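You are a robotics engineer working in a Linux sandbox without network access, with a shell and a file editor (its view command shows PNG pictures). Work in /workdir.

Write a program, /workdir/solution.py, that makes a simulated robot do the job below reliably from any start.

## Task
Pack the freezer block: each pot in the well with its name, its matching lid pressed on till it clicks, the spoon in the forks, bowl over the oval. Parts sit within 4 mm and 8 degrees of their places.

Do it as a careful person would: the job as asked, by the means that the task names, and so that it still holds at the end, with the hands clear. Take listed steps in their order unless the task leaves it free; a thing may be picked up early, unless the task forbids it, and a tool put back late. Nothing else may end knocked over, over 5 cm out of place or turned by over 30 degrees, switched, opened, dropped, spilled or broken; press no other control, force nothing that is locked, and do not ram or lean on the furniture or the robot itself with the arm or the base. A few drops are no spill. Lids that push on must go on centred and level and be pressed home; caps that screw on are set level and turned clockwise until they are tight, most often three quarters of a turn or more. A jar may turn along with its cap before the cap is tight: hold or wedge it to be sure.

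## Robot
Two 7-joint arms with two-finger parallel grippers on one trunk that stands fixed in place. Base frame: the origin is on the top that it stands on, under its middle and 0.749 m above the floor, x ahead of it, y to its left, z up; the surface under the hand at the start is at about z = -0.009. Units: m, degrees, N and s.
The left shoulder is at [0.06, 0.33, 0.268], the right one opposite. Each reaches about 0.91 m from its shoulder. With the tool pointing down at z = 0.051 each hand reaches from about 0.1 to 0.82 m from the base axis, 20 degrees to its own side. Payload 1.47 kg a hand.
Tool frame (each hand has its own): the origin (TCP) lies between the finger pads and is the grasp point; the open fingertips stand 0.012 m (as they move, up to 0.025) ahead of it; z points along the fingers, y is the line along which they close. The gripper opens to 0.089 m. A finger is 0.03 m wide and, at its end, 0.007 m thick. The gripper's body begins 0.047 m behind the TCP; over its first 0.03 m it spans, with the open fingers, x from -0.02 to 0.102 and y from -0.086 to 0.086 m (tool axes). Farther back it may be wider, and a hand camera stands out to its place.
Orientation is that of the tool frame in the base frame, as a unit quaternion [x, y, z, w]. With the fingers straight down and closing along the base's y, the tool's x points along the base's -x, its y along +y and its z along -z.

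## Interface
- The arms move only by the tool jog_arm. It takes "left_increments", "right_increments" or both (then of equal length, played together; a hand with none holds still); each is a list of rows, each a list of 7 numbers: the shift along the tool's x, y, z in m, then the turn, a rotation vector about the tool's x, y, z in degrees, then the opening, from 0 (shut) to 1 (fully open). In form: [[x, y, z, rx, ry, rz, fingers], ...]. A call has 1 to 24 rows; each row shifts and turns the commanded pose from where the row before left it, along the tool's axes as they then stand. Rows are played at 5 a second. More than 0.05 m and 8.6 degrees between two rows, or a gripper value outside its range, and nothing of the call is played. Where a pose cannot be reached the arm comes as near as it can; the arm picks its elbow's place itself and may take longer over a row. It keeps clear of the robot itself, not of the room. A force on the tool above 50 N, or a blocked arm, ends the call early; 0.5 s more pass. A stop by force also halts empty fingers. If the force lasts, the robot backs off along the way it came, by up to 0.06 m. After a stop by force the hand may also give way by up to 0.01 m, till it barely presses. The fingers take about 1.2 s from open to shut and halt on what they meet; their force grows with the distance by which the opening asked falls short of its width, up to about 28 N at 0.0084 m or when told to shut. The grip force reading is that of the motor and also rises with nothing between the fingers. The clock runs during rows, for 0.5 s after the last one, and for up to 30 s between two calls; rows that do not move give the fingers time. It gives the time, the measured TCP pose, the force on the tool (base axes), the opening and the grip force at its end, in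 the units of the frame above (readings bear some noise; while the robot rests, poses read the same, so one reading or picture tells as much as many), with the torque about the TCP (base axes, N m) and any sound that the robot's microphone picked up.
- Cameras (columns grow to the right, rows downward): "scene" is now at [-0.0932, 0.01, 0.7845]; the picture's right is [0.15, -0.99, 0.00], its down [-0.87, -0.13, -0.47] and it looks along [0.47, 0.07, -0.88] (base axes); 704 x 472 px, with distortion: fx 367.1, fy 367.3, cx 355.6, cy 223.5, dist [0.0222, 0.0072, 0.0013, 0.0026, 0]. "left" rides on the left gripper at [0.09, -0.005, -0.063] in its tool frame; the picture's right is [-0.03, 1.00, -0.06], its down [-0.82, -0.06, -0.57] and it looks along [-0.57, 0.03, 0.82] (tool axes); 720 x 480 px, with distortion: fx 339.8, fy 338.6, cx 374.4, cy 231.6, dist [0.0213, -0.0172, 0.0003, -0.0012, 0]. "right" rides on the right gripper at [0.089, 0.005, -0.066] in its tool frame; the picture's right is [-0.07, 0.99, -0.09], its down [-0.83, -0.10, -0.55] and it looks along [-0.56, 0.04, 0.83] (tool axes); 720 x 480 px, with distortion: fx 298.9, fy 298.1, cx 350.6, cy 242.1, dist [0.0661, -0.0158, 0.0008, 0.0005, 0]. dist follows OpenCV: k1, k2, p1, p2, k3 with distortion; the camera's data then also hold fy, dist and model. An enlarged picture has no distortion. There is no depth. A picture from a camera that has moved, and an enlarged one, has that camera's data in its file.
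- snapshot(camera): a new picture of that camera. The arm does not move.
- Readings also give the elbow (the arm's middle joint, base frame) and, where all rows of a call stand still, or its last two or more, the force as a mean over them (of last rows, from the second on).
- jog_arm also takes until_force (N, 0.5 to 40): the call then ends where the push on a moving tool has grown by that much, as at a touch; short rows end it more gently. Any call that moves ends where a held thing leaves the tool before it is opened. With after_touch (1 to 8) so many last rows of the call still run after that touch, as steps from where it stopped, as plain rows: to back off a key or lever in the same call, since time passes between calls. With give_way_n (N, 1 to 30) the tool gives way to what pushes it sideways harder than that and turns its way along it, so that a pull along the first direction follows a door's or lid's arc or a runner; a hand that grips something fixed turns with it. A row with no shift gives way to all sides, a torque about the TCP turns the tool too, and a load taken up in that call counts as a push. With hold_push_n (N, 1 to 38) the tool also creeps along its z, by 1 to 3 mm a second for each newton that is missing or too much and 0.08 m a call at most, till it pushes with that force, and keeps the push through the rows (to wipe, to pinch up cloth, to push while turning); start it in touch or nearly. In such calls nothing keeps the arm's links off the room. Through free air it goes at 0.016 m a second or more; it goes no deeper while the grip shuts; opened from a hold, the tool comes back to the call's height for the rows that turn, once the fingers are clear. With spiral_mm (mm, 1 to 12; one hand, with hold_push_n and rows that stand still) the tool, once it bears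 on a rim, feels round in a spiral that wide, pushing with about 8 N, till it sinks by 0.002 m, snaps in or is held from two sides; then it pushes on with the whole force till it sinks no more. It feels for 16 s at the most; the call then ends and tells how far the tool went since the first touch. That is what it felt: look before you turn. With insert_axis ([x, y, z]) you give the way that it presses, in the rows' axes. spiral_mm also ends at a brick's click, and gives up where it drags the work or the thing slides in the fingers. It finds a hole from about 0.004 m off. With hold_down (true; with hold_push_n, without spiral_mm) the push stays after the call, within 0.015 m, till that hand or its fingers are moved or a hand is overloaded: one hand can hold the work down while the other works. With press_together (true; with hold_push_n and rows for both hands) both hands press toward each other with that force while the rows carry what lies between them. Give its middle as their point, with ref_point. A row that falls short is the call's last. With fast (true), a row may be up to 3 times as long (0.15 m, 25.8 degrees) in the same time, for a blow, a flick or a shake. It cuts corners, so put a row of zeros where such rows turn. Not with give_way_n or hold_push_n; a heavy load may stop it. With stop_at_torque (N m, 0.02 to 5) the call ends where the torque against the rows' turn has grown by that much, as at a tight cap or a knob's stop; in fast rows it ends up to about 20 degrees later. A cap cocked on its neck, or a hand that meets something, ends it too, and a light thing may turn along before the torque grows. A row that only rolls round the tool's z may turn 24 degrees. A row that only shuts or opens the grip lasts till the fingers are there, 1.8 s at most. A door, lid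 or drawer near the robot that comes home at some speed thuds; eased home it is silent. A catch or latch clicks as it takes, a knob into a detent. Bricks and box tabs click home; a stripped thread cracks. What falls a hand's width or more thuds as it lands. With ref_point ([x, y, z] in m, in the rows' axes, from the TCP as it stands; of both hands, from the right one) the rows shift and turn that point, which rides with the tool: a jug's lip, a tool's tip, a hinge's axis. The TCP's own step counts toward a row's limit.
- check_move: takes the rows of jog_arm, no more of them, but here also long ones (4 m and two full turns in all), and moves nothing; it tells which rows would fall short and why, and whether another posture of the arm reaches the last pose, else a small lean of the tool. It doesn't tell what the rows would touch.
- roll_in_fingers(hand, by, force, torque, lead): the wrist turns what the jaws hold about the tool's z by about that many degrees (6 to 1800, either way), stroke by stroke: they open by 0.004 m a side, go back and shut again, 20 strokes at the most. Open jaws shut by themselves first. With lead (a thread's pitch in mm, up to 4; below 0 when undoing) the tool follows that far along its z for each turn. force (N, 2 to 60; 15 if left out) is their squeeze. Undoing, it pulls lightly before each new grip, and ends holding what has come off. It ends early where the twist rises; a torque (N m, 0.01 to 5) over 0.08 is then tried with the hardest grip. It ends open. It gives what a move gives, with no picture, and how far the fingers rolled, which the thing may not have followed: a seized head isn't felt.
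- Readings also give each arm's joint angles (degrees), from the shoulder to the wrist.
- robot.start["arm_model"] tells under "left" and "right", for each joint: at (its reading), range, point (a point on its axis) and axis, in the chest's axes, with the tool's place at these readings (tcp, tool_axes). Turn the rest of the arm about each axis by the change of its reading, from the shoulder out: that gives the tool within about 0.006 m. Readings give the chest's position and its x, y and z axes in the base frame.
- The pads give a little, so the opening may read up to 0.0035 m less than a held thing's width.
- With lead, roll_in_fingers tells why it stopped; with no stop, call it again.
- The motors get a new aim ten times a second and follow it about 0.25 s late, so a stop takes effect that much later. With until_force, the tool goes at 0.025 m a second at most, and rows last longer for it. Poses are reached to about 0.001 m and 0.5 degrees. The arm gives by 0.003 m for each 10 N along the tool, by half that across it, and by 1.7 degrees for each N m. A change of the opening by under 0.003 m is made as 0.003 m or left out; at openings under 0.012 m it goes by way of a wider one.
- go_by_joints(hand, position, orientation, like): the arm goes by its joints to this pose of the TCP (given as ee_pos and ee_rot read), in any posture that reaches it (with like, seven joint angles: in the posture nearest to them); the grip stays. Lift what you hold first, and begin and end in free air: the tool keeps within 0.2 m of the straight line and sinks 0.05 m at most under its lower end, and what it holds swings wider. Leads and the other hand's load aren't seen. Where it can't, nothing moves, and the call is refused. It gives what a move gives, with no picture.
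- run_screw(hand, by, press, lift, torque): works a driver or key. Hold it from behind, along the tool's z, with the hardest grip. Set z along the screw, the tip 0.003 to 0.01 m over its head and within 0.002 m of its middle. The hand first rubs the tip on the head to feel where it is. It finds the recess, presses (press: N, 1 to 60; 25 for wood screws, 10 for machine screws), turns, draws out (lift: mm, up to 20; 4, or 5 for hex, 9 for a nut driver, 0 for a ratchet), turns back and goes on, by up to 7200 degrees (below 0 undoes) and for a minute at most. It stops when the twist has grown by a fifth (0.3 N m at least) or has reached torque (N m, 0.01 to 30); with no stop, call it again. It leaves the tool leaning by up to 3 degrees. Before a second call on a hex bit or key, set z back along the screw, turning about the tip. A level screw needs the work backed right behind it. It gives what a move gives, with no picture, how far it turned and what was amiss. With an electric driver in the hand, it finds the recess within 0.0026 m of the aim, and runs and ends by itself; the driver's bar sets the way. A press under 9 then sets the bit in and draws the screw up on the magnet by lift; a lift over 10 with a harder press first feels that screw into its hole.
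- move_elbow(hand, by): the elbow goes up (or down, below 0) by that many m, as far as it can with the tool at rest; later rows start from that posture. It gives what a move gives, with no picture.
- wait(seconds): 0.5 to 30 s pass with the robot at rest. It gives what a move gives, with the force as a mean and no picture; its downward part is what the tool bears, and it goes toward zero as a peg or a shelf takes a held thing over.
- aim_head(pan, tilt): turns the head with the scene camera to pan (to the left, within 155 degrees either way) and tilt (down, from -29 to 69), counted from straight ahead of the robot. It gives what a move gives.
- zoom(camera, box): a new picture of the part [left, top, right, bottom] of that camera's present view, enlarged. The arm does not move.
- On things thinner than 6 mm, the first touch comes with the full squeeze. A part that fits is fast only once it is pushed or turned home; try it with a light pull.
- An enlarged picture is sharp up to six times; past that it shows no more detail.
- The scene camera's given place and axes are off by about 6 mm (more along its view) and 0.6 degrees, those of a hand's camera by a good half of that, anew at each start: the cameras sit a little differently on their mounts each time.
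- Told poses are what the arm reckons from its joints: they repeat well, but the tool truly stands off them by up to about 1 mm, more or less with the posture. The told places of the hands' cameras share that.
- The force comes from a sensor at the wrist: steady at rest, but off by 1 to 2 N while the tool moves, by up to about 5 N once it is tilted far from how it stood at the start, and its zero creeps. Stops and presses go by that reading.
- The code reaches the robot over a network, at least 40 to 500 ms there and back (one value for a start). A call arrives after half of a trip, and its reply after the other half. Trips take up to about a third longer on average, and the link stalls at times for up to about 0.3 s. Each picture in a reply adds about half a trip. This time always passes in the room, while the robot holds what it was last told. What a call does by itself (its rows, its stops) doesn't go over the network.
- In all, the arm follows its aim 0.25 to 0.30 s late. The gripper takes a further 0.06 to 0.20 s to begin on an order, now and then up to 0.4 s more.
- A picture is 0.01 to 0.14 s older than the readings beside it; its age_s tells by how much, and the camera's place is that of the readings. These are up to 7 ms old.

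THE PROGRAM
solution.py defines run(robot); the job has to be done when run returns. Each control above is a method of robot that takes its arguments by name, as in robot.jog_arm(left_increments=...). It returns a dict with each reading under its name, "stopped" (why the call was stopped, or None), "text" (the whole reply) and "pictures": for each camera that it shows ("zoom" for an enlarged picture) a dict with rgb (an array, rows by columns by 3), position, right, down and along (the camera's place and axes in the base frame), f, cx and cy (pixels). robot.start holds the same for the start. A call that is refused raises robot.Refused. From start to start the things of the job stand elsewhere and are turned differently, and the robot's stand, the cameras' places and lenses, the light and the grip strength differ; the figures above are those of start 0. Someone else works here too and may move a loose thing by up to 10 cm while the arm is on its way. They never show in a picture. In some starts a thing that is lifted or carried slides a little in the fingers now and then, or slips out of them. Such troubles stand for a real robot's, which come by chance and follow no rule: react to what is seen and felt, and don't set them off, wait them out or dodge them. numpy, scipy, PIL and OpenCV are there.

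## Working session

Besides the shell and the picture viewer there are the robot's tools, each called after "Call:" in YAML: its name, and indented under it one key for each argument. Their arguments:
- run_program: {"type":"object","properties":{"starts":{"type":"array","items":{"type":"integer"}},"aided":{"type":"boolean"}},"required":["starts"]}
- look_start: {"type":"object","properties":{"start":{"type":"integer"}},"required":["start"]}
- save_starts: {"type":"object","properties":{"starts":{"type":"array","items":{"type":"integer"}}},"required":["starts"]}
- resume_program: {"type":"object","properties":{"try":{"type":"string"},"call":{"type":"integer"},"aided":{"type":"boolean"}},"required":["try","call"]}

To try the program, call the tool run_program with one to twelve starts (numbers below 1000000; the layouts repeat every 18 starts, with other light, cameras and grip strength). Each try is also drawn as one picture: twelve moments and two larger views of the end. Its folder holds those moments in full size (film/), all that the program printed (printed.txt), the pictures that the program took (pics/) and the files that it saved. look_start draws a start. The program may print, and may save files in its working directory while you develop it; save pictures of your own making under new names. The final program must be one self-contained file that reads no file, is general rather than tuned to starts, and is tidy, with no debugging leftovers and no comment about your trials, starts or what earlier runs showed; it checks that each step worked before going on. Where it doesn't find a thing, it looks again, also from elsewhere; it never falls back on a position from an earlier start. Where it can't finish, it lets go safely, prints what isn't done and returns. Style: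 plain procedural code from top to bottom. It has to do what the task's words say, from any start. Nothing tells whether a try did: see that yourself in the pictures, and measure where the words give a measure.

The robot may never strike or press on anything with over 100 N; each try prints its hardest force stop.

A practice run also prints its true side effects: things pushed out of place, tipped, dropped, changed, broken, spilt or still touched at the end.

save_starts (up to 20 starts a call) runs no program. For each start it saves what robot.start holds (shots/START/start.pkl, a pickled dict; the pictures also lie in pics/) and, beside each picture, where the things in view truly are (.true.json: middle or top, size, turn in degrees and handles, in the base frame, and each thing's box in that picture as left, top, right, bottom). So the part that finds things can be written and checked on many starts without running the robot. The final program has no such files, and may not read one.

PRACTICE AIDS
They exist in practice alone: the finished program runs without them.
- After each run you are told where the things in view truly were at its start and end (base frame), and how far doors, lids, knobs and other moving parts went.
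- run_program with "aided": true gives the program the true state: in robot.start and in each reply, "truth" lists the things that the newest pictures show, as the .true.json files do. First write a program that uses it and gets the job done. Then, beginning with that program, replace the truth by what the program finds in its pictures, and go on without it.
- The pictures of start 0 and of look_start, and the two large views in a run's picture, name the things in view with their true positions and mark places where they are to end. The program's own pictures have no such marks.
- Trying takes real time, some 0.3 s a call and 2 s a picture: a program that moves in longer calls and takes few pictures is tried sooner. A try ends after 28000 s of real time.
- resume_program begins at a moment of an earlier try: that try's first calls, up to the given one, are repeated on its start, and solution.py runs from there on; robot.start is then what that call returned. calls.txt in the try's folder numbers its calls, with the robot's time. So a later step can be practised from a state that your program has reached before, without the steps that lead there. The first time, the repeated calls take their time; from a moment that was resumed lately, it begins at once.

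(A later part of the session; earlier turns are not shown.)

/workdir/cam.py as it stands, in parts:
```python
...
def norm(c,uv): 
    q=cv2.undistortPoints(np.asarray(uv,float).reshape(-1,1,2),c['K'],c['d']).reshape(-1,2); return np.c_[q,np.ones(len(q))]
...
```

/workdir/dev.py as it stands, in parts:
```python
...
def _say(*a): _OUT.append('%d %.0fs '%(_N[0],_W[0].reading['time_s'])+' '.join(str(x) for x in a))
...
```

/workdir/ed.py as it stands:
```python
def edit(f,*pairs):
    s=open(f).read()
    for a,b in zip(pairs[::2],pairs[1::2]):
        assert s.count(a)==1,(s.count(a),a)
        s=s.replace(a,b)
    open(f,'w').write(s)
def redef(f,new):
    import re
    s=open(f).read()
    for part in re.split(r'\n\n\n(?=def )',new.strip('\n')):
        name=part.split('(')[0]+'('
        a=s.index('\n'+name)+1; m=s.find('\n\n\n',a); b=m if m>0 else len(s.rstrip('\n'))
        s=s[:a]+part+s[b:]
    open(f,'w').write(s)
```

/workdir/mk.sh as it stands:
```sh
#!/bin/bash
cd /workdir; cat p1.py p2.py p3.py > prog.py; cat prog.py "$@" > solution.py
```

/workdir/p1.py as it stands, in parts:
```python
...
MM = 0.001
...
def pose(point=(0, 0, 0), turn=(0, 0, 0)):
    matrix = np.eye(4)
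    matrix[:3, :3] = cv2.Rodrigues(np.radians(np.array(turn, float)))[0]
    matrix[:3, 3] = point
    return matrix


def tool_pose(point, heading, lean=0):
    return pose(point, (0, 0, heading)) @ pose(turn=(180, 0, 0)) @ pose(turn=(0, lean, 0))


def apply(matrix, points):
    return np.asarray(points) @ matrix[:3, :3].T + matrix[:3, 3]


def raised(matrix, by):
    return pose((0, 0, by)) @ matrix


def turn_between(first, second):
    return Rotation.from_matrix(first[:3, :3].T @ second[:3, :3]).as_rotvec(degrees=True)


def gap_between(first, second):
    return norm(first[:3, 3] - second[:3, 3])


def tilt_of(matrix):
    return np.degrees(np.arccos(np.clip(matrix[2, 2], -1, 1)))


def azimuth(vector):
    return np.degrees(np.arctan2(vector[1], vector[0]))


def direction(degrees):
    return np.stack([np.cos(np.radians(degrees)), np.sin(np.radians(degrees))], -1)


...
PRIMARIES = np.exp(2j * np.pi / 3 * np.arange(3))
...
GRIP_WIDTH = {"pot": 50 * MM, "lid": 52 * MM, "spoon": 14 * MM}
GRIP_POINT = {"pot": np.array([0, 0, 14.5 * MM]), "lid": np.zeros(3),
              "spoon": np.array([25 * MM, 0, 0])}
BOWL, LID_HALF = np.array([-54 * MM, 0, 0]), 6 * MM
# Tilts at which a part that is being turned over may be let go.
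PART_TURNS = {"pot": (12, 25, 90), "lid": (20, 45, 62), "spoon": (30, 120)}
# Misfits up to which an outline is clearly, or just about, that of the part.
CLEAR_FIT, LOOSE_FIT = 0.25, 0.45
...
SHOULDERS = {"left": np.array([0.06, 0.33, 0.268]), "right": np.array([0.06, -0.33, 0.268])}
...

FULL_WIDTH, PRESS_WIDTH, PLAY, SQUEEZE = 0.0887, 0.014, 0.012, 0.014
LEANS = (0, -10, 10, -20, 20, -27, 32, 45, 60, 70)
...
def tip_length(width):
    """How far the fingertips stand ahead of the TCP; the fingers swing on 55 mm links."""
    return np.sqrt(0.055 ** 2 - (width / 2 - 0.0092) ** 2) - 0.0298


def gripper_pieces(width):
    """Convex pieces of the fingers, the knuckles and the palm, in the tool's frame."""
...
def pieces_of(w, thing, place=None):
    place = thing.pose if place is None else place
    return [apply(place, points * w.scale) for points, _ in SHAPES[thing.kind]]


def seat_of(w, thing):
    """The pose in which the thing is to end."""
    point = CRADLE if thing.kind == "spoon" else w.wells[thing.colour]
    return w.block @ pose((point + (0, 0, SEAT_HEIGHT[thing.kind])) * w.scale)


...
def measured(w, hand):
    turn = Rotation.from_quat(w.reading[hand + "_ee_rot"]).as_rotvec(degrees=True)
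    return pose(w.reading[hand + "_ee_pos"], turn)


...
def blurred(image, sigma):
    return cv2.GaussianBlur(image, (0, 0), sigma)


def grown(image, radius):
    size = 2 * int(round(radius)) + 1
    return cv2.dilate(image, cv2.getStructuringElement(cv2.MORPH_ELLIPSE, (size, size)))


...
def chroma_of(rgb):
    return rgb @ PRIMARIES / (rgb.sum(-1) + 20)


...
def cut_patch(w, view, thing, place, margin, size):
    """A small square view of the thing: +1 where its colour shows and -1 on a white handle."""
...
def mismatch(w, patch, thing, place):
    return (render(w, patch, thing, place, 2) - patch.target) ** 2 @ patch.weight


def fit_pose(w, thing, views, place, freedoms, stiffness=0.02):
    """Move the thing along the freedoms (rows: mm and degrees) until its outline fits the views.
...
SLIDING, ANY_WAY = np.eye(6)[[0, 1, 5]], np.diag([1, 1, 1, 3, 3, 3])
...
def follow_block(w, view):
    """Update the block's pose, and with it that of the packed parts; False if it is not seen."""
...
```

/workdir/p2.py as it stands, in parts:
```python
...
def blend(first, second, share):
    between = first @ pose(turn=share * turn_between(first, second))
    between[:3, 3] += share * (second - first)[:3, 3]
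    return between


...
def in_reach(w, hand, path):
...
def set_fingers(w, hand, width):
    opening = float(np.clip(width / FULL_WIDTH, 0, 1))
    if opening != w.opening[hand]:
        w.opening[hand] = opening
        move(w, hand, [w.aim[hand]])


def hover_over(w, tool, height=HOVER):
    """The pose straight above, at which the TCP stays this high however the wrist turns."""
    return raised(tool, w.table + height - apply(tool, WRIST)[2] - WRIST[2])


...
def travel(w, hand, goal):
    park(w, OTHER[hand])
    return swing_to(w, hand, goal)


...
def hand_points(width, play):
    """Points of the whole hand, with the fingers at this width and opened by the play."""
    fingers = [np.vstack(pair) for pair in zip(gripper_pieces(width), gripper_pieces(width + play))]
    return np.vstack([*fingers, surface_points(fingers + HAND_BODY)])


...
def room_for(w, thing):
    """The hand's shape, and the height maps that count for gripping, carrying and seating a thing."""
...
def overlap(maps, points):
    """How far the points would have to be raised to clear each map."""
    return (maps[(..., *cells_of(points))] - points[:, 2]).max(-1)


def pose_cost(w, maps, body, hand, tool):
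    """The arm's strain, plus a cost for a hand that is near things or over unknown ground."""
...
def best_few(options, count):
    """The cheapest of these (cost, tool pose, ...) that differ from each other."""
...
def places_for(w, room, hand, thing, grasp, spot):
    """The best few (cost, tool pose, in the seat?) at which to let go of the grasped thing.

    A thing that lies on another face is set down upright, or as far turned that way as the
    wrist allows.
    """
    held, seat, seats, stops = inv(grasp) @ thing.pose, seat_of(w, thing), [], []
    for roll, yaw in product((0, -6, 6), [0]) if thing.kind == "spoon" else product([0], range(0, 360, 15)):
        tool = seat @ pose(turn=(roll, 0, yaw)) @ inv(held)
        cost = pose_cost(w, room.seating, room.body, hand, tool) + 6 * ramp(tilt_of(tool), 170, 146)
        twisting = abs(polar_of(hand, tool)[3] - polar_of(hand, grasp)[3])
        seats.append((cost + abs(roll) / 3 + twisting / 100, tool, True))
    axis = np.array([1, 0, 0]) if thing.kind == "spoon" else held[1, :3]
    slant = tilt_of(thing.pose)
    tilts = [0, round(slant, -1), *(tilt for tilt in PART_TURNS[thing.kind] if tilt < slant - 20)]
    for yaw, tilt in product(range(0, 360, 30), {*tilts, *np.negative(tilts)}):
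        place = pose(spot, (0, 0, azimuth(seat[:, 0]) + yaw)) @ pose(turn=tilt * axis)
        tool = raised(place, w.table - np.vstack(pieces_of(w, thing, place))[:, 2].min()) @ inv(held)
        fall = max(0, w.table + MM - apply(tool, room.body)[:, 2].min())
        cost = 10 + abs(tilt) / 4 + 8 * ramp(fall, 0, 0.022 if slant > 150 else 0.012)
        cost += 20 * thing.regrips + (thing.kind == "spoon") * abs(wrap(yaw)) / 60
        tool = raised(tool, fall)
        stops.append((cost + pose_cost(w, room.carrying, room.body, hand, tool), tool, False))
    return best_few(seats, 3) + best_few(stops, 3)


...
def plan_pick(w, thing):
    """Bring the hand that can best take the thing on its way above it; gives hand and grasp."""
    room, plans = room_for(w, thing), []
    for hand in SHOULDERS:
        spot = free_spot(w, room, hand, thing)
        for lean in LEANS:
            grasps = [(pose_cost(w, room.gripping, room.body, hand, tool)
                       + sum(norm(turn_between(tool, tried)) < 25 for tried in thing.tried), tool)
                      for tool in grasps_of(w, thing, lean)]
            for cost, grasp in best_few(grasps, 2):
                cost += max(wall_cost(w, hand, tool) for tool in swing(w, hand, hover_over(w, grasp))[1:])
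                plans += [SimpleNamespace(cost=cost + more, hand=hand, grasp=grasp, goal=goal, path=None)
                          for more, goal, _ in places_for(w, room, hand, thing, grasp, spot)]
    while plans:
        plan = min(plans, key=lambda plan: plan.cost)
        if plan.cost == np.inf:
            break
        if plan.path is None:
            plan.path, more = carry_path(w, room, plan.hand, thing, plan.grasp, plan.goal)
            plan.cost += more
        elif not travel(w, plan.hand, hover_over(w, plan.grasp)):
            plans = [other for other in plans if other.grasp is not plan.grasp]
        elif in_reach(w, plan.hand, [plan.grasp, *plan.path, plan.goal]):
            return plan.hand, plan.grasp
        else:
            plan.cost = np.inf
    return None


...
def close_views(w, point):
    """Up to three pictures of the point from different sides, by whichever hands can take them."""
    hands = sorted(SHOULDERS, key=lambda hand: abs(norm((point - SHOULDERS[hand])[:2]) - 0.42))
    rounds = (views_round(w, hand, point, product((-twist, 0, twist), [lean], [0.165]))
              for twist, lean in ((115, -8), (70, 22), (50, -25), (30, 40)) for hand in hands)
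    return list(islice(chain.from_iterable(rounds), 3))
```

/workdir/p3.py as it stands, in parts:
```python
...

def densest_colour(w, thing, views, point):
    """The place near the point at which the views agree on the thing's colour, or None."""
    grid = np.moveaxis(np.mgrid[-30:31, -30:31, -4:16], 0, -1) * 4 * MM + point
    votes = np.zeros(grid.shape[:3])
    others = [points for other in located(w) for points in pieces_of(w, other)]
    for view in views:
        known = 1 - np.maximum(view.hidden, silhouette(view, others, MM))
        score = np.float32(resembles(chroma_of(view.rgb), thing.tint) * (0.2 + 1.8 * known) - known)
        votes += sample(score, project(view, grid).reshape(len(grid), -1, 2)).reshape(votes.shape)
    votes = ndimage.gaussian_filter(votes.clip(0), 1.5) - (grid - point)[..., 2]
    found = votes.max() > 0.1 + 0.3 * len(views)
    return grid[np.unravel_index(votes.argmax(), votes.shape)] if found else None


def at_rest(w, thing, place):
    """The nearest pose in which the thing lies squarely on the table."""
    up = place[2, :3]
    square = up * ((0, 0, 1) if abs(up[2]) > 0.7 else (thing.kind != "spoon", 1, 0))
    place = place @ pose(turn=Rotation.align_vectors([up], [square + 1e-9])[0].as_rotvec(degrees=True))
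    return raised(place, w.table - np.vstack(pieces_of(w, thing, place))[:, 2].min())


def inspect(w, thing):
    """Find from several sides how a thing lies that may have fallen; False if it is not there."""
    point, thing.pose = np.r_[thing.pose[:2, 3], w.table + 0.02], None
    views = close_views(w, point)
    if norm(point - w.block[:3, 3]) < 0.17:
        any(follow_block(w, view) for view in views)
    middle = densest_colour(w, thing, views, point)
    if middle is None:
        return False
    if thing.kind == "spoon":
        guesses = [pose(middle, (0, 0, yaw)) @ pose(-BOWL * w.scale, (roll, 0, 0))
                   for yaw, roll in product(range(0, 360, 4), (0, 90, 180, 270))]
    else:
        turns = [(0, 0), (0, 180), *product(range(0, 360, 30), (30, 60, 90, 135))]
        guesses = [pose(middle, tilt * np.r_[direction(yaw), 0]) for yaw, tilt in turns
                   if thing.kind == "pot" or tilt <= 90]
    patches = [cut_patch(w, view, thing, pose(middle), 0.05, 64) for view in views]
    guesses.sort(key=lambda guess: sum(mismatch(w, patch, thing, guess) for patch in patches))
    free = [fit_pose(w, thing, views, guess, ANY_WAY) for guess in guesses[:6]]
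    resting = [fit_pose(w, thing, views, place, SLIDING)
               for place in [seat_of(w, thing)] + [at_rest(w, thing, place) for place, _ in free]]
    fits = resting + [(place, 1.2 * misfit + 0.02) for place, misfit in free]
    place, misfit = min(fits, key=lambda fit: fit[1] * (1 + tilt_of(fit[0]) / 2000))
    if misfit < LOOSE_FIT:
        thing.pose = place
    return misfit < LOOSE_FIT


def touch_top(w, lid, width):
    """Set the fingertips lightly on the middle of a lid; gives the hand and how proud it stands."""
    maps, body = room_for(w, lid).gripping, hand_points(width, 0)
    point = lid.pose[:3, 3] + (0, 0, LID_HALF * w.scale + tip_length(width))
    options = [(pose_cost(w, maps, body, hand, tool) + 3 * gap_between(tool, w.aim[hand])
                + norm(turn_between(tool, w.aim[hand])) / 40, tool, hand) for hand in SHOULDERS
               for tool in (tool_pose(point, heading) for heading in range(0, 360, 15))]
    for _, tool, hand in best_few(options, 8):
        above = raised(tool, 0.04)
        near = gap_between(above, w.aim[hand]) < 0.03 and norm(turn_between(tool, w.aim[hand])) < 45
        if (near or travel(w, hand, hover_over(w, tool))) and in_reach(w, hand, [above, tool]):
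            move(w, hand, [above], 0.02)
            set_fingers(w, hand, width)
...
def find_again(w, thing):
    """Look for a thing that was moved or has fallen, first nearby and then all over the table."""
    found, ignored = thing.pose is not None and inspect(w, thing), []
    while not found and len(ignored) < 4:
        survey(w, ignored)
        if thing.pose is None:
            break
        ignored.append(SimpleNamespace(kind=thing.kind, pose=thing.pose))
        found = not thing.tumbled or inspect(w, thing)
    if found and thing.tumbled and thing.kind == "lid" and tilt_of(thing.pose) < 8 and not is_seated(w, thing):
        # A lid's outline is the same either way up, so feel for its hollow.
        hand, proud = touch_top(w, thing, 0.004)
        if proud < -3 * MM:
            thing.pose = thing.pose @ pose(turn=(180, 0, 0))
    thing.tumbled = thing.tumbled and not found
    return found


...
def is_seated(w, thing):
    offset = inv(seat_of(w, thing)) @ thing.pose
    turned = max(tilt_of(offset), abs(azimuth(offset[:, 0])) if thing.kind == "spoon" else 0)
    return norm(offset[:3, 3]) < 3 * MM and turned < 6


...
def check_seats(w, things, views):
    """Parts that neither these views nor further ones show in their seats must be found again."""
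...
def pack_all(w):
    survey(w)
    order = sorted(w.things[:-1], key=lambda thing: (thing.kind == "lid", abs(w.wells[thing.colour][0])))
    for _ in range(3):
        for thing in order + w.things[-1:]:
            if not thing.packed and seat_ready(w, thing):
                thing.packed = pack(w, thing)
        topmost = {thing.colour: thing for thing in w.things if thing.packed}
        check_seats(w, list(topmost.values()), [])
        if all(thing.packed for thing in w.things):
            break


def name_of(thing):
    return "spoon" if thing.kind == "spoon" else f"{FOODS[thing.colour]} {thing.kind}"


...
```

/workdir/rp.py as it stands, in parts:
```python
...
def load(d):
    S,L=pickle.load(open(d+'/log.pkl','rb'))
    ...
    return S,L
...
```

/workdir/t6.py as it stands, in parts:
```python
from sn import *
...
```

View /workdir/v/a.png

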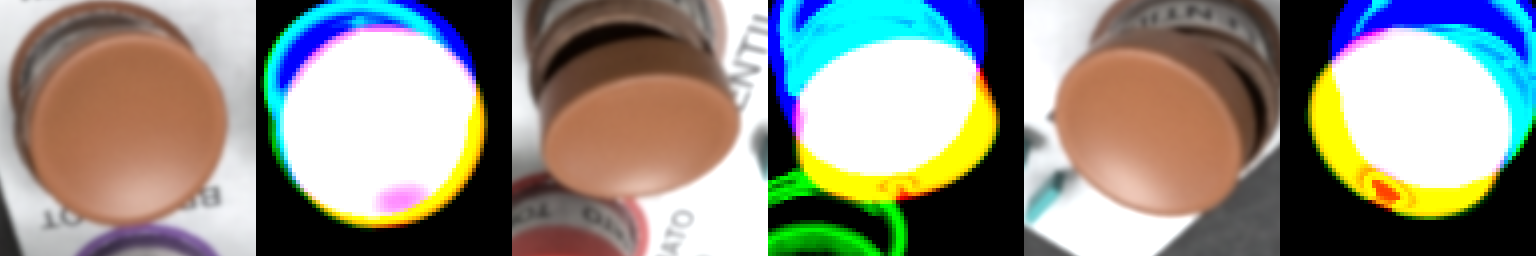

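```bash
cd /workdir && export OMP_NUM_THREADS=1 OPENBLAS_NUM_THREADS=1 && for i in 1 2 3; do cp p$i.py p${i}_old.py; done && python3 - <<'E'
from ed import *
redef('p1.py','''
def colour_mask(rgb, tint):
    """The share of each pixel that this colour covers, also where it fades smoothly into glare."""
    ratio = chroma_of(rgb) / tint
    same_hue = np.clip((0.095 - abs(ratio.imag * tint)) / 0.03, 0, 1)
    strong = np.clip((ratio.real - 0.35) / 0.25, 0, 1) * np.clip((2.1 - ratio.real) / 0.3, 0, 1)
    plain = same_hue * strong > 0.5
    amount = (rgb ** 2.2 @ PRIMARIES / tint).real
    smooth = norm(np.gradient(np.log(rgb.mean(-1) + 5)), axis=0) < 5.5 / len(rgb)
    pale = smooth & (same_hue > 0.5) & (ratio.real > 0.1) & (amount > np.median([0, *amount[plain]]) / 2)
    core = ndimage.binary_propagation(grown(np.float32(~plain), 3) == 0, mask=pale) | plain
    core = 1 - grown(np.float32(~core), 3)
    level = blurred(amount * core, 2.5) / (blurred(core, 2.5) + 1e-9) + 1e-9
    return np.maximum(core, same_hue * np.where(grown(core, 6), np.clip(amount / level, 0, 1), strong))
''')
E
./mk.sh dev.py; time python3 bench.py b1.pkl
cat > cmp.py <<'E'
import pickle,sys,numpy as np
from numpy.linalg import norm
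A,B=(pickle.load(open(f,'rb')) for f in sys.argv[1:3])
for a,b in zip(A,B):
    if abs(norm(a[6])-norm(b[6]))>1 and min(a[5],b[5])<.45: print(*a[:5],a[9],'misfit %.2f->%.2f err %.1f->%.1f start %.1f'%(a[5],b[5],norm(a[6]),norm(b[6]),a[8]))
E
python3 cmp.py b0.pkl b1.pkl
```

```text
held_pose pot 130 misfit [0.04 0.09 0.2  0.31] err [ 1.34  2.54  6.75 11.21] tilt [ 0.66  2.05 13.23]
held_pose lid 107 misfit [0.02 0.03 0.06 0.1 ] err [1.19 1.82 2.41 2.56] tilt [ 0.57  1.49 12.72]
held_pose spoon 66 misfit [0.3  0.71 0.74 1.87] err [ 8.21 16.86 17.38 17.82] tilt [ 1.94  4.67 59.94]
track pot 242 misfit [0.05 0.1  0.5  0.51] err [1.13 2.79 4.26 5.81] tilt [ 0.    7.42 10.85]
track lid 210 misfit [0.03 0.08 0.11 0.15] err [0.91 1.68 2.2  3.58] tilt [0.   0.   3.15]
track spoon 134 misfit [0.08 0.18 0.19 0.27] err [1.06 2.84 3.85 3.98] tilt [ 0.    0.   12.56]
looks_seated pot 113 misfit [0.06 0.09 0.9  1.55] err [0.9  1.59 2.82 8.09] tilt [0. 0. 0.]
looks_seated lid 173 misfit [0.09 0.12 0.15 0.25] err [1.22 2.38 2.87 3.14] tilt [0. 0. 0.]
looks_seated spoon 33 misfit [0.08 0.11 0.61 0.61] err [ 0.93  1.91  8.38 19.81] tilt [0. 0. 0.]
018_start4 330 held_pose lid brown left misfit 0.35->0.06 err 5.6->1.3 start 0.9
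021_start4 366 held_pose lid brown left misfit 0.37->0.06 err 6.3->1.8 start 0.7
real	0m37.481s
user	1m7.032s
sys	0m4.206s
```

```bash
cd /workdir && export OMP_NUM_THREADS=1 OPENBLAS_NUM_THREADS=1 && python3 - <<'E'
from ed import *
edit('p1.py','"spoon": np.array([25 * MM, 0, 0])}','"spoon": np.array([25, 0, 6]) * MM}',
 '"lid": (20, 45, 62)','"lid": (20, 45, 62, 84)')
redef('p2.py','''
def grasps_of(w, room, thing, lean):
    """Tool poses that close across the thing's axis; in a tight spot they may be shallow or askew."""
    axis = thing.pose[:3, 0 if thing.kind == "spoon" else 2]
    headings = range(0, 360, 10) if norm(axis[:2]) < 0.12 else azimuth(axis) + np.array([0, 180])
    width, point = GRIP_WIDTH[thing.kind] * w.scale, GRIP_POINT[thing.kind] * w.scale
    shifts = (0 if thing.kind == "pot" else np.clip(0.4 * lean, -10, 10), -11, 11)
    skews = (0, -20, 20) if thing.kind == "lid" and len(headings) == 2 else (0,)
    floor, finger = np.vstack(pieces_of(w, thing))[:, 2].min() + 2 * MM, gripper_pieces(width)[0]

    def grasp(heading, skew=0, depth=9, shift=shifts[0]):
        tool = tool_pose(apply(thing.pose, point), heading + skew, lean)
        tool = tool @ pose((shift * MM, 0, depth * MM - tip_length(width)))
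        return raised(tool, max(0, floor - apply(tool, finger)[:, 2].min()))

    def clear(tool):
        return overlap(room.gripping[1], apply(tool, room.body)) < 0

    depths = (9,) if thing.kind == "spoon" else (9, 3)
    return [next(filter(clear, (grasp(heading, *way) for way in product(skews, depths, shifts))),
                 grasp(heading)) for heading in headings]
''')
edit('p2.py','grasps_of(w, thing, lean)]','grasps_of(w, room, thing, lean)]',
 'product((0, -6, 6), [0])','product((0, -4, 4, -8, 8), [0])')
redef('p3.py','''
def inspect(w, thing):
    """Find from several sides how a thing lies that may have fallen; False if it is not there."""
    last, thing.pose = thing.pose, None
    point = np.r_[last[:2, 3], w.table + 0.02]
    views = close_views(w, point)
    if norm(point - w.block[:3, 3]) < 0.17:
        any(follow_block(w, view) for view in views)
    seat = [seat_of(w, thing)] if views and gap_between(last, seat_of(w, thing)) < 0.12 else []
    guesses = seat + first_guesses(w, thing, views, point)
    free = [fit_pose(w, thing, views, guess, ANY_WAY) for guess in guesses]
    fits = [fit_pose(w, thing, views, place, SLIDING)
            for place in seat + [at_rest(w, thing, place) for place, _ in free]]
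    fits += [(place, 1.2 * misfit + 0.02) for place, misfit in free]
    fits = [(place, misfit) for place, misfit in fits if misfit < LOOSE_FIT]
    if fits:
        thing.pose = min(fits, key=lambda fit: fit[1] * (1 + tilt_of(fit[0]) / 2000))[0]
        if thing.kind == "lid" and thing.pose[:, 2] @ last[:, 2] < 0:
            thing.pose = thing.pose @ pose(turn=(180, 0, 0))
    return bool(fits)


def touch_top(w, lid, width):
    """Set the fingertips lightly on the middle of a lid; gives the hand and how proud it stands."""
    maps, body = room_for(w, lid).gripping, hand_points(width, 0)
    top, options = raised(lid.pose, LID_HALF * w.scale)[:3, 3], []
    for hand, heading, lean in product(SHOULDERS, range(0, 360, 15), LEANS[:6]):
        tool = tool_pose(top, heading, lean) @ pose((np.sign(lean) * FINGER_HALF, 0, -tip_length(width)))
        way = 3 * gap_between(tool, w.aim[hand]) + norm(turn_between(tool, w.aim[hand])) / 40
        options.append((pose_cost(w, maps, body, hand, tool) + way + abs(lean) / 5, tool, hand))
    for _, tool, hand in best_few(options, 8):
        above = raised(tool, 0.04)
        near = gap_between(above, w.aim[hand]) < 0.03 and norm(turn_between(tool, w.aim[hand])) < 45
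        if (near or travel(w, hand, hover_over(w, tool))) and in_reach(w, hand, [above, tool]):
            move(w, hand, [above], 0.02)
            set_fingers(w, hand, width)
            move(w, hand, [raised(tool, 0.012)], 0.005, until_force=6)
            move(w, hand, [raised(tool, -0.014)], 0.0015, until_force=3)
            return hand, (measured(w, hand) - tool)[2, 3]
    return None, np.inf
''')
edit('p3.py','''def densest_colour(w, thing, views, point):
    """The place near the point at which the views agree on the thing's colour, or None."""''',
'''def first_guesses(w, thing, views, point):
    """The likeliest poses at the place near the point where the views agree on the thing's colour."""''',
'''    found = votes.max() > 0.1 + 0.3 * len(views)
    return grid[np.unravel_index(votes.argmax(), votes.shape)] if found else None
''','''    if votes.max() < 0.1 + 0.3 * len(views):
        return []
    middle = grid[np.unravel_index(votes.argmax(), votes.shape)]
    if thing.kind == "spoon":
        guesses = [pose(middle, (0, 0, yaw)) @ pose(-BOWL * w.scale, (roll, 0, 0))
                   for yaw, roll in product(range(0, 360, 4), (0, 90, 180, 270))]
    else:
        turns = [(0, 0), (0, 180), *product(range(0, 360, 30), (30, 60, 90, 135))]
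        guesses = [pose(middle, tilt * np.r_[direction(yaw), 0]) for yaw, tilt in turns
                   if thing.kind == "pot" or tilt <= 90]
    patches = [cut_patch(w, view, thing, pose(middle), 0.05, 64) for view in views]
    return sorted(guesses, key=lambda guess: sum(mismatch(w, p, thing, guess) for p in patches))[:6]
''',
'''    if found and thing.tumbled and thing.kind == "lid" and tilt_of(thing.pose) < 8 and not is_seated(w, thing):
        # A lid's outline is the same either way up, so feel for its hollow.
        hand, proud = touch_top(w, thing, 0.004)
        if proud < -3 * MM:
            thing.pose = thing.pose @ pose(turn=(180, 0, 0))
''','''    flat_lid = found and thing.kind == "lid" and abs(thing.pose[2, 2]) > 0.99
    if flat_lid and thing.tumbled and not is_seated(w, thing):
        # A lid's outline is the same either way up, so feel for its hollow.
        hollow = touch_top(w, thing, 0.004)[1] < -3 * MM
        thing.pose = pose(thing.pose[:3, 3], (180 * hollow, 0, 0))
''',
'''        topmost = {thing.colour: thing for thing in w.things if thing.packed}
        check_seats(w, list(topmost.values()), [])
''','''        check_seats(w, [thing for thing in w.things if thing.packed and thing.kind != "pot"], [])
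''')
edit('p1.py','FULL_WIDTH, PRESS_WIDTH, PLAY, SQUEEZE = 0.0887, 0.014, 0.012, 0.014','FULL_WIDTH, PRESS_WIDTH, PLAY, SQUEEZE, FINGER_HALF = 0.0887, 0.014, 0.012, 0.014, 0.015')
E
cat > x11.py <<'E'


_RNG=np.random.default_rng(int(_time.time())); _DROPPED=set(); _mv=move
def move(w,hand,goals,step=0.048,**k):
    t=w.current
    if t and t.held and step==0.03 and len(goals)>2 and name_of(t) not in _DROPPED and norm((goals[-1]-seat_of(w,t))[:2,3])<.05:
        _DROPPED.add(name_of(t)); d=_RNG.uniform(.008,.075); goals=list(goals); end=goals[-1]
        while len(goals)>2 and norm((goals[-2]-end)[:2,3])<d: goals.pop()
        a,b=(norm((g-end)[:2,3]) for g in goals[-2:]); goals[-1]=blend(goals[-2],goals[-1],np.clip((a-d)/(a-b+1e-9),0,1))
        _mv(w,hand,goals,step); set_fingers(w,hand,GRIP_WIDTH[t.kind]*w.scale+.005); _say('SPOILT',name_of(t),round(d*1e3)); return False
    return _mv(w,hand,goals,step,**k)
E
./mk.sh dev.py; python3 t6.py 021_start4 021_start7 018_start0 018_start11 2>&1 | cut -c1-150; cat t3.py | head -40
```

```text
021_start4 288 beetroot lid True (array([-0.22, -0.19, -0.49]), 0, False) 0 2
021_start4 398 lentil lid True (array([-0.32,  0.2 , -0.13]), 19, False) 18 0
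021_start4 419 lentil lid False False 18 0
021_start4 436 lentil lid False False 18 0
021_start4 451 lentil lid False False 18 0
021_start4 466 lentil lid False False 18 0
021_start4 628 lentil lid True (array([ 0.39, -0.3 , -0.1 ]), 42, False) 42 2
021_start7 98 tomato pot True (array([ 0.42, -0.17,  1.57]), 1, False) 0 5
021_start7 306 beetroot lid True (array([ 0.34, -0.48,  2.51]), 4, True) 0 3
021_start7 336 beetroot lid True (array([0.25, 0.01, 0.8 ]), 0, False) 0 2
021_start7 372 beetroot lid True (array([-0.03, -0.08,  2.53]), 4, True) 0 3
021_start7 400 beetroot lid True (array([0.39, 0.45, 0.8 ]), 0, False) 0 2
021_start7 436 beetroot lid True (array([ 0.36, -0.  ,  2.44]), 4, True) 0 3
021_start7 464 beetroot lid True (array([ 0.27, -0.24,  0.8 ]), 0, False) 0 2
021_start7 500 beetroot lid True (array([ 0.21, -0.3 ,  2.5 ]), 3, True) 0 3
021_start7 521 beetroot lid True (array([ 0.13, -0.39,  2.34]), 177, False) 0 3
021_start7 548 beetroot lid True (array([0.22, 0.32, 0.8 ]), 0, False) 0 2
021_start7 681 beetroot pot False False 0 1
018_start0 80 tomato pot True (array([-0.02, -0.16, -0.08]), 0, False) 0 3
018_start0 133 beetroot pot True (array([ 0.57, -0.03, -0.08]), 0, False) 0 4
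018_start11 344 spoon True (array([0.06, 0.89, 0.89]), 0, True) 0 4
import prog
from prog import *
from tr import *
from t1 import world
from mont import mont
import time,sys
prog.in_reach=lambda *a:True; prog.travel=lambda *a:True
def tname(t): return 'weaning spoon' if t.kind=='spoon' else FOODS[t.colour]+' pot' if t.kind=='pot' else t.colour+' pot lid'
def make(i):
    s=start(i); w=world(s); T=truth(i); b=T['freezer block']; w.scale=b['size'][0]/.24; w.table=b['foot_top_z'][0]
    w.block=pose((*b['centre'][:2],w.table+.024*w.scale),(0,0,b['yaw']))@pose((0,.021*w.scale,0))
    w.aim={h:lookout(h,0) for h in SHOULDERS}
    w.wells=pickle.load(open('w0.pkl','rb')).wells
    w.things=[SimpleNamespace(kind=k,colour=c,tint=COLOURS[c],pose=None,tumbled=False,packed=False,tried=[],regrips=0) for k,c in [*product(('pot','lid'),FOODS),('spoon','pink')]]
    for t in w.things:
        if tname(t) in T: t.pose=pose(T[tname(t)]['centre'],(0,0,T[tname(t)]['yaw'])); t.pose=raised(t.pose,w.table-np.vstack(pieces_of(w,t))[:,2].min())
    on=apply(inv(w.block),map_points(w.table))/w.scale-BLOCK_TOP.mean(0); w.bare=(abs(on[...,:2])<np.ptp(BLOCK_TOP,axis=0)[:2]/2+.06).all(-1)
    v=make_view(w,'scene',s['pictures']['scene']); w.edge_counts=np.zeros((360,120)); [note_table_edges(w,make_view(w,c,s['pictures'][c])) for c in w.mount]; place_walls(w); note_bare_table(w,v); return w,v
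if __name__=='__main__':
  ims=[]
  for i in map(int,sys.argv[2:]):
    w,v=make(i); im=sample(v.rgb,project(v,map_points(w.table))); im=np.clip(255*(im/255)**.7,0,255); im[~w.bare]*=(1,.7,.7); im[abs(overhang(w,map_points(0)))<.003]=(0,0,255); im=np.ascontiguousarray(im.astype(np.uint8)[...,::-1])
    px=lambda p:np.int32(np.transpose(cells_of(np.array(p))[::-1])).copy()
    out=[]; t0=time.time()
    for t in located(w):
        p=plan_pick(w,t)
        if p is None: out.append(tname(t)+' NONE'); continue
        h,g=p; room=room_for(w,t); body=room.body; held=inv(g)@t.pose
        for c,goal,seat in sorted(places_for(w,room,h,t,g,free_spot(w,room,h,t)),key=lambda p:p[0]):
            path,pc=carry_path(w,room,h,t,g,goal)
            if pc<np.inf: break
        out.append('%s%s%d:%.0f+%.0f+%.0f%s^%d'%(t.kind[0],h[0].upper(),round(polar_of(h,g)[5]),pose_cost(w,room.gripping,body,h,g),c,pc,'' if seat else 'RELAY',1e3*(max(q[2,3] for q in path)-g[2,3])))
        col=(255,255,0) if h=='left' else (0,255,255)
        cv2.polylines(im,[px([q[:3,3] for q in path])],False,col,1)
        cv2.polylines(im,[px(apply(g,[(0,-.04,.02),(0,.04,.02),(0,0,.02),(.04,0,.02)]))],False,col,2)
        t.pose=seat_of(w,t)
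    print(i,' '.join(out),round(time.time()-t0),len(body)); im=np.ascontiguousarray(im[::-1,::-1]); cv2.putText(im,str(i),(5,30),0,1,(0,255,255),2); ims.append(im)
  mont(sys.argv[1],ims,3,.72)
```

```bash
cd /workdir && ./mk.sh dev.py x11.py
```

```text
(no output)
```

Call:
run_program:
  starts: [7,4,12]
  aided: true

```text
start 7: the program ran to its end; ended at 1173 s after 737 calls; force stops 0; side effects: none; picture: runs/022_start7/film.png
truly, at the start (base frame, m): freezer block middle [0.266, -0.197, 0.011], turned 147.0 degrees; carrot pot middle [0.221, 0.063, 0.015], turned -51.0 degrees; pea pot middle [0.469, 0.074, 0.015], turned 152.0 degrees; beetroot pot middle [0.153, 0.033, 0.015], turned 145.0 degrees; pumpkin pot middle [0.381, -0.009, 0.015], turned 56.0 degrees; tomato pot middle [0.221, 0.19, 0.015], turned -75.0 degrees; lentil pot middle [0.409, 0.187, 0.015], turned 11.0 degrees; weaning spoon middle [0.518, -0.581, -0.001], turned 127.0 degrees; orange pot lid middle [0.379, -0.642, -0.002], turned -101.0 degrees; green pot lid middle [0.473, -0.148, -0.002], turned 58.0 degrees; purple pot lid middle [0.568, -0.283, -0.002], turned -104.0 degrees; red pot lid middle [0.396, -0.463, -0.002], turned 94.0 degrees; brown pot lid middle [0.61, -0.431, -0.002], turned -168.0 degrees
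truly, at the end (base frame, m): freezer block middle [0.255, -0.189, 0.011], turned 146.0 degrees; carrot pot middle [0.287, -0.285, 0.023], turned -52.0 degrees; pea pot middle [0.221, -0.24, 0.023], turned 92.0 degrees; beetroot pot middle [0.156, -0.196, 0.023], turned 132.0 degrees; pumpkin pot middle [0.333, -0.217, 0.023], turned 49.0 degrees; tomato pot middle [0.267, -0.173, 0.023], turned -115.0 degrees; lentil pot middle [0.201, -0.129, 0.023], turned 3.0 degrees; weaning spoon middle [0.324, -0.082, -0.001], turned 161.0 degrees; orange pot lid middle [0.287, -0.285, 0.046], turned -91.0 degrees; green pot lid middle [0.279, -0.233, 0.022], turned 95.0 degrees; purple pot lid middle [0.156, -0.196, 0.046], turned 67.0 degrees; yellow pot lid middle [0.333, -0.217, 0.046], turned 3.0 degrees; red pot lid middle [0.267, -0.173, 0.046], turned 153.0 degrees; brown pot lid middle [0.201, -0.129, 0.046], turned -116.0 degrees
Not done: pea lid, spoon
calls 718 cpu 143

start 4: the program ran to its end; ended at 5033 s after 2752 calls; force stops 0; side effects: none; picture: runs/022_start4/film.png
truly, at the start (base frame, m): freezer block middle [0.219, 0.026, 0.012], turned -81.0 degrees; carrot pot middle [0.599, 0.12, 0.017], turned -132.0 degrees; pea pot middle [0.435, 0.384, 0.017], turned -1.0 degrees; beetroot pot middle [0.586, 0.275, 0.017], turned -36.0 degrees; pumpkin pot middle [0.231, 0.374, 0.017], turned -6.0 degrees; tomato pot middle [0.157, 0.249, 0.017], turned -44.0 degrees; lentil pot middle [0.306, 0.227, 0.017], turned 140.0 degrees; weaning spoon middle [0.321, -0.427, 0.0], turned -10.0 degrees; orange pot lid middle [0.487, -0.166, -0.001], turned -77.0 degrees; green pot lid middle [0.4, -0.172, -0.001], turned 141.0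 degrees; purple pot lid middle [0.389, 0.256, -0.001], turned 45.0 degrees; yellow pot lid middle [0.25, -0.285, -0.001], turned -166.0 degrees; red pot lid middle [0.595, 0.009, -0.001], turned 45.0 degrees; brown pot lid middle [0.395, -0.038, -0.001], turned 115.0 degrees; desk calendar middle [0.649, 0.578, 0.053], turned -61.0 degrees
truly, at the end (base frame, m): freezer block middle [0.219, 0.026, 0.012], turned -81.0 degrees; carrot pot middle [0.272, 0.121, 0.026], turned -157.0 degrees; pea pot middle [0.286, 0.035, 0.026], turned -64.0 degrees; beetroot pot middle [0.299, -0.05, 0.026], turned -97.0 degrees; pumpkin pot middle [0.184, 0.108, 0.026], turned -62.0 degrees; tomato pot middle [0.199, 0.022, 0.026], turned -44.0 degrees; lentil pot middle [0.211, -0.064, 0.026], turned 174.0 degrees; weaning spoon middle [0.165, -0.01, 0.026], turned -85.0 degrees; orange pot lid middle [0.444, -0.003, -0.001], turned 172.0 degrees; green pot lid middle [0.392, 0.079, -0.001], turned -23.0 degrees; purple pot lid middle [0.299, -0.05, 0.051], turned 9.0 degrees; yellow pot lid middle [0.184, 0.108, 0.051], turned -122.0 degrees; red pot lid middle [0.199, 0.022, 0.051], turned -26.0 degrees; brown pot lid middle [0.153, -0.144, 0.02], turned -77.0 degrees
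Not done: carrot lid, pea lid, lentil lid, spoon
calls 2752 cpu 663

start 12: the program ran to its end; ended at 5135 s after 2659 calls; force stops 0; side effects: none; picture: runs/022_start12/film.png
truly, at the start (base frame, m): freezer block middle [0.256, -0.019, 0.014], turned -91.0 degrees; carrot pot middle [0.219, 0.311, 0.019], turned 70.0 degrees; pea pot middle [0.013, 0.147, 0.019], turned -71.0 degrees; beetroot pot middle [0.337, 0.195, 0.019], turned -161.0 degrees; pumpkin pot middle [0.491, 0.323, 0.019], turned -91.0 degrees; tomato pot middle [0.449, 0.185, 0.019], turned -133.0 degrees; lentil pot middle [0.537, -0.056, 0.019], turned 92.0 degrees; weaning spoon middle [0.39, -0.478, 0.002], turned -128.0 degrees; orange pot lid middle [0.432, -0.28, 0.001], turned 118.0 degrees; green pot lid middle [0.328, -0.252, 0.001], turned 35.0 degrees; purple pot lid middle [0.201, -0.422, 0.001], turned 123.0 degrees; yellow pot lid middle [0.582, -0.254, 0.001], turned -77.0 degrees; red pot lid middle [0.227, -0.241, 0.001], turned -103.0 degrees; brown pot lid middle [0.455, -0.077, 0.001], turned -44.0 degrees
truly, at the end (base frame, m): freezer block middle [0.258, -0.02, 0.014], turned -91.0 degrees; carrot pot middle [0.324, 0.062, 0.027], turned 42.0 degrees; pea pot middle [0.323, -0.022, 0.027], turned -45.0 degrees; beetroot pot middle [0.321, -0.104, 0.027], turned -176.0 degrees; pumpkin pot middle [0.239, 0.064, 0.027], turned -104.0 degrees; tomato pot middle [0.237, -0.02, 0.027], turned 179.0 degrees; lentil pot middle [0.236, -0.102, 0.027], turned 91.0 degrees; weaning spoon middle [0.204, -0.043, 0.027], turned -97.0 degrees; orange pot lid middle [0.324, 0.062, 0.051], turned 177.0 degrees; green pot lid middle [0.323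, -0.022, 0.051], turned 14.0 degrees; purple pot lid middle [0.321, -0.104, 0.051], turned -142.0 degrees; yellow pot lid middle [0.239, 0.064, 0.051], turned 19.0 degrees; red pot lid middle [0.268, -0.062, 0.026], turned -176.0 degrees; brown pot lid middle [0.439, -0.058, 0.001], turned -79.0 degrees
Not done: tomato lid, lentil lid, spoon
calls 2656 cpu 595
```

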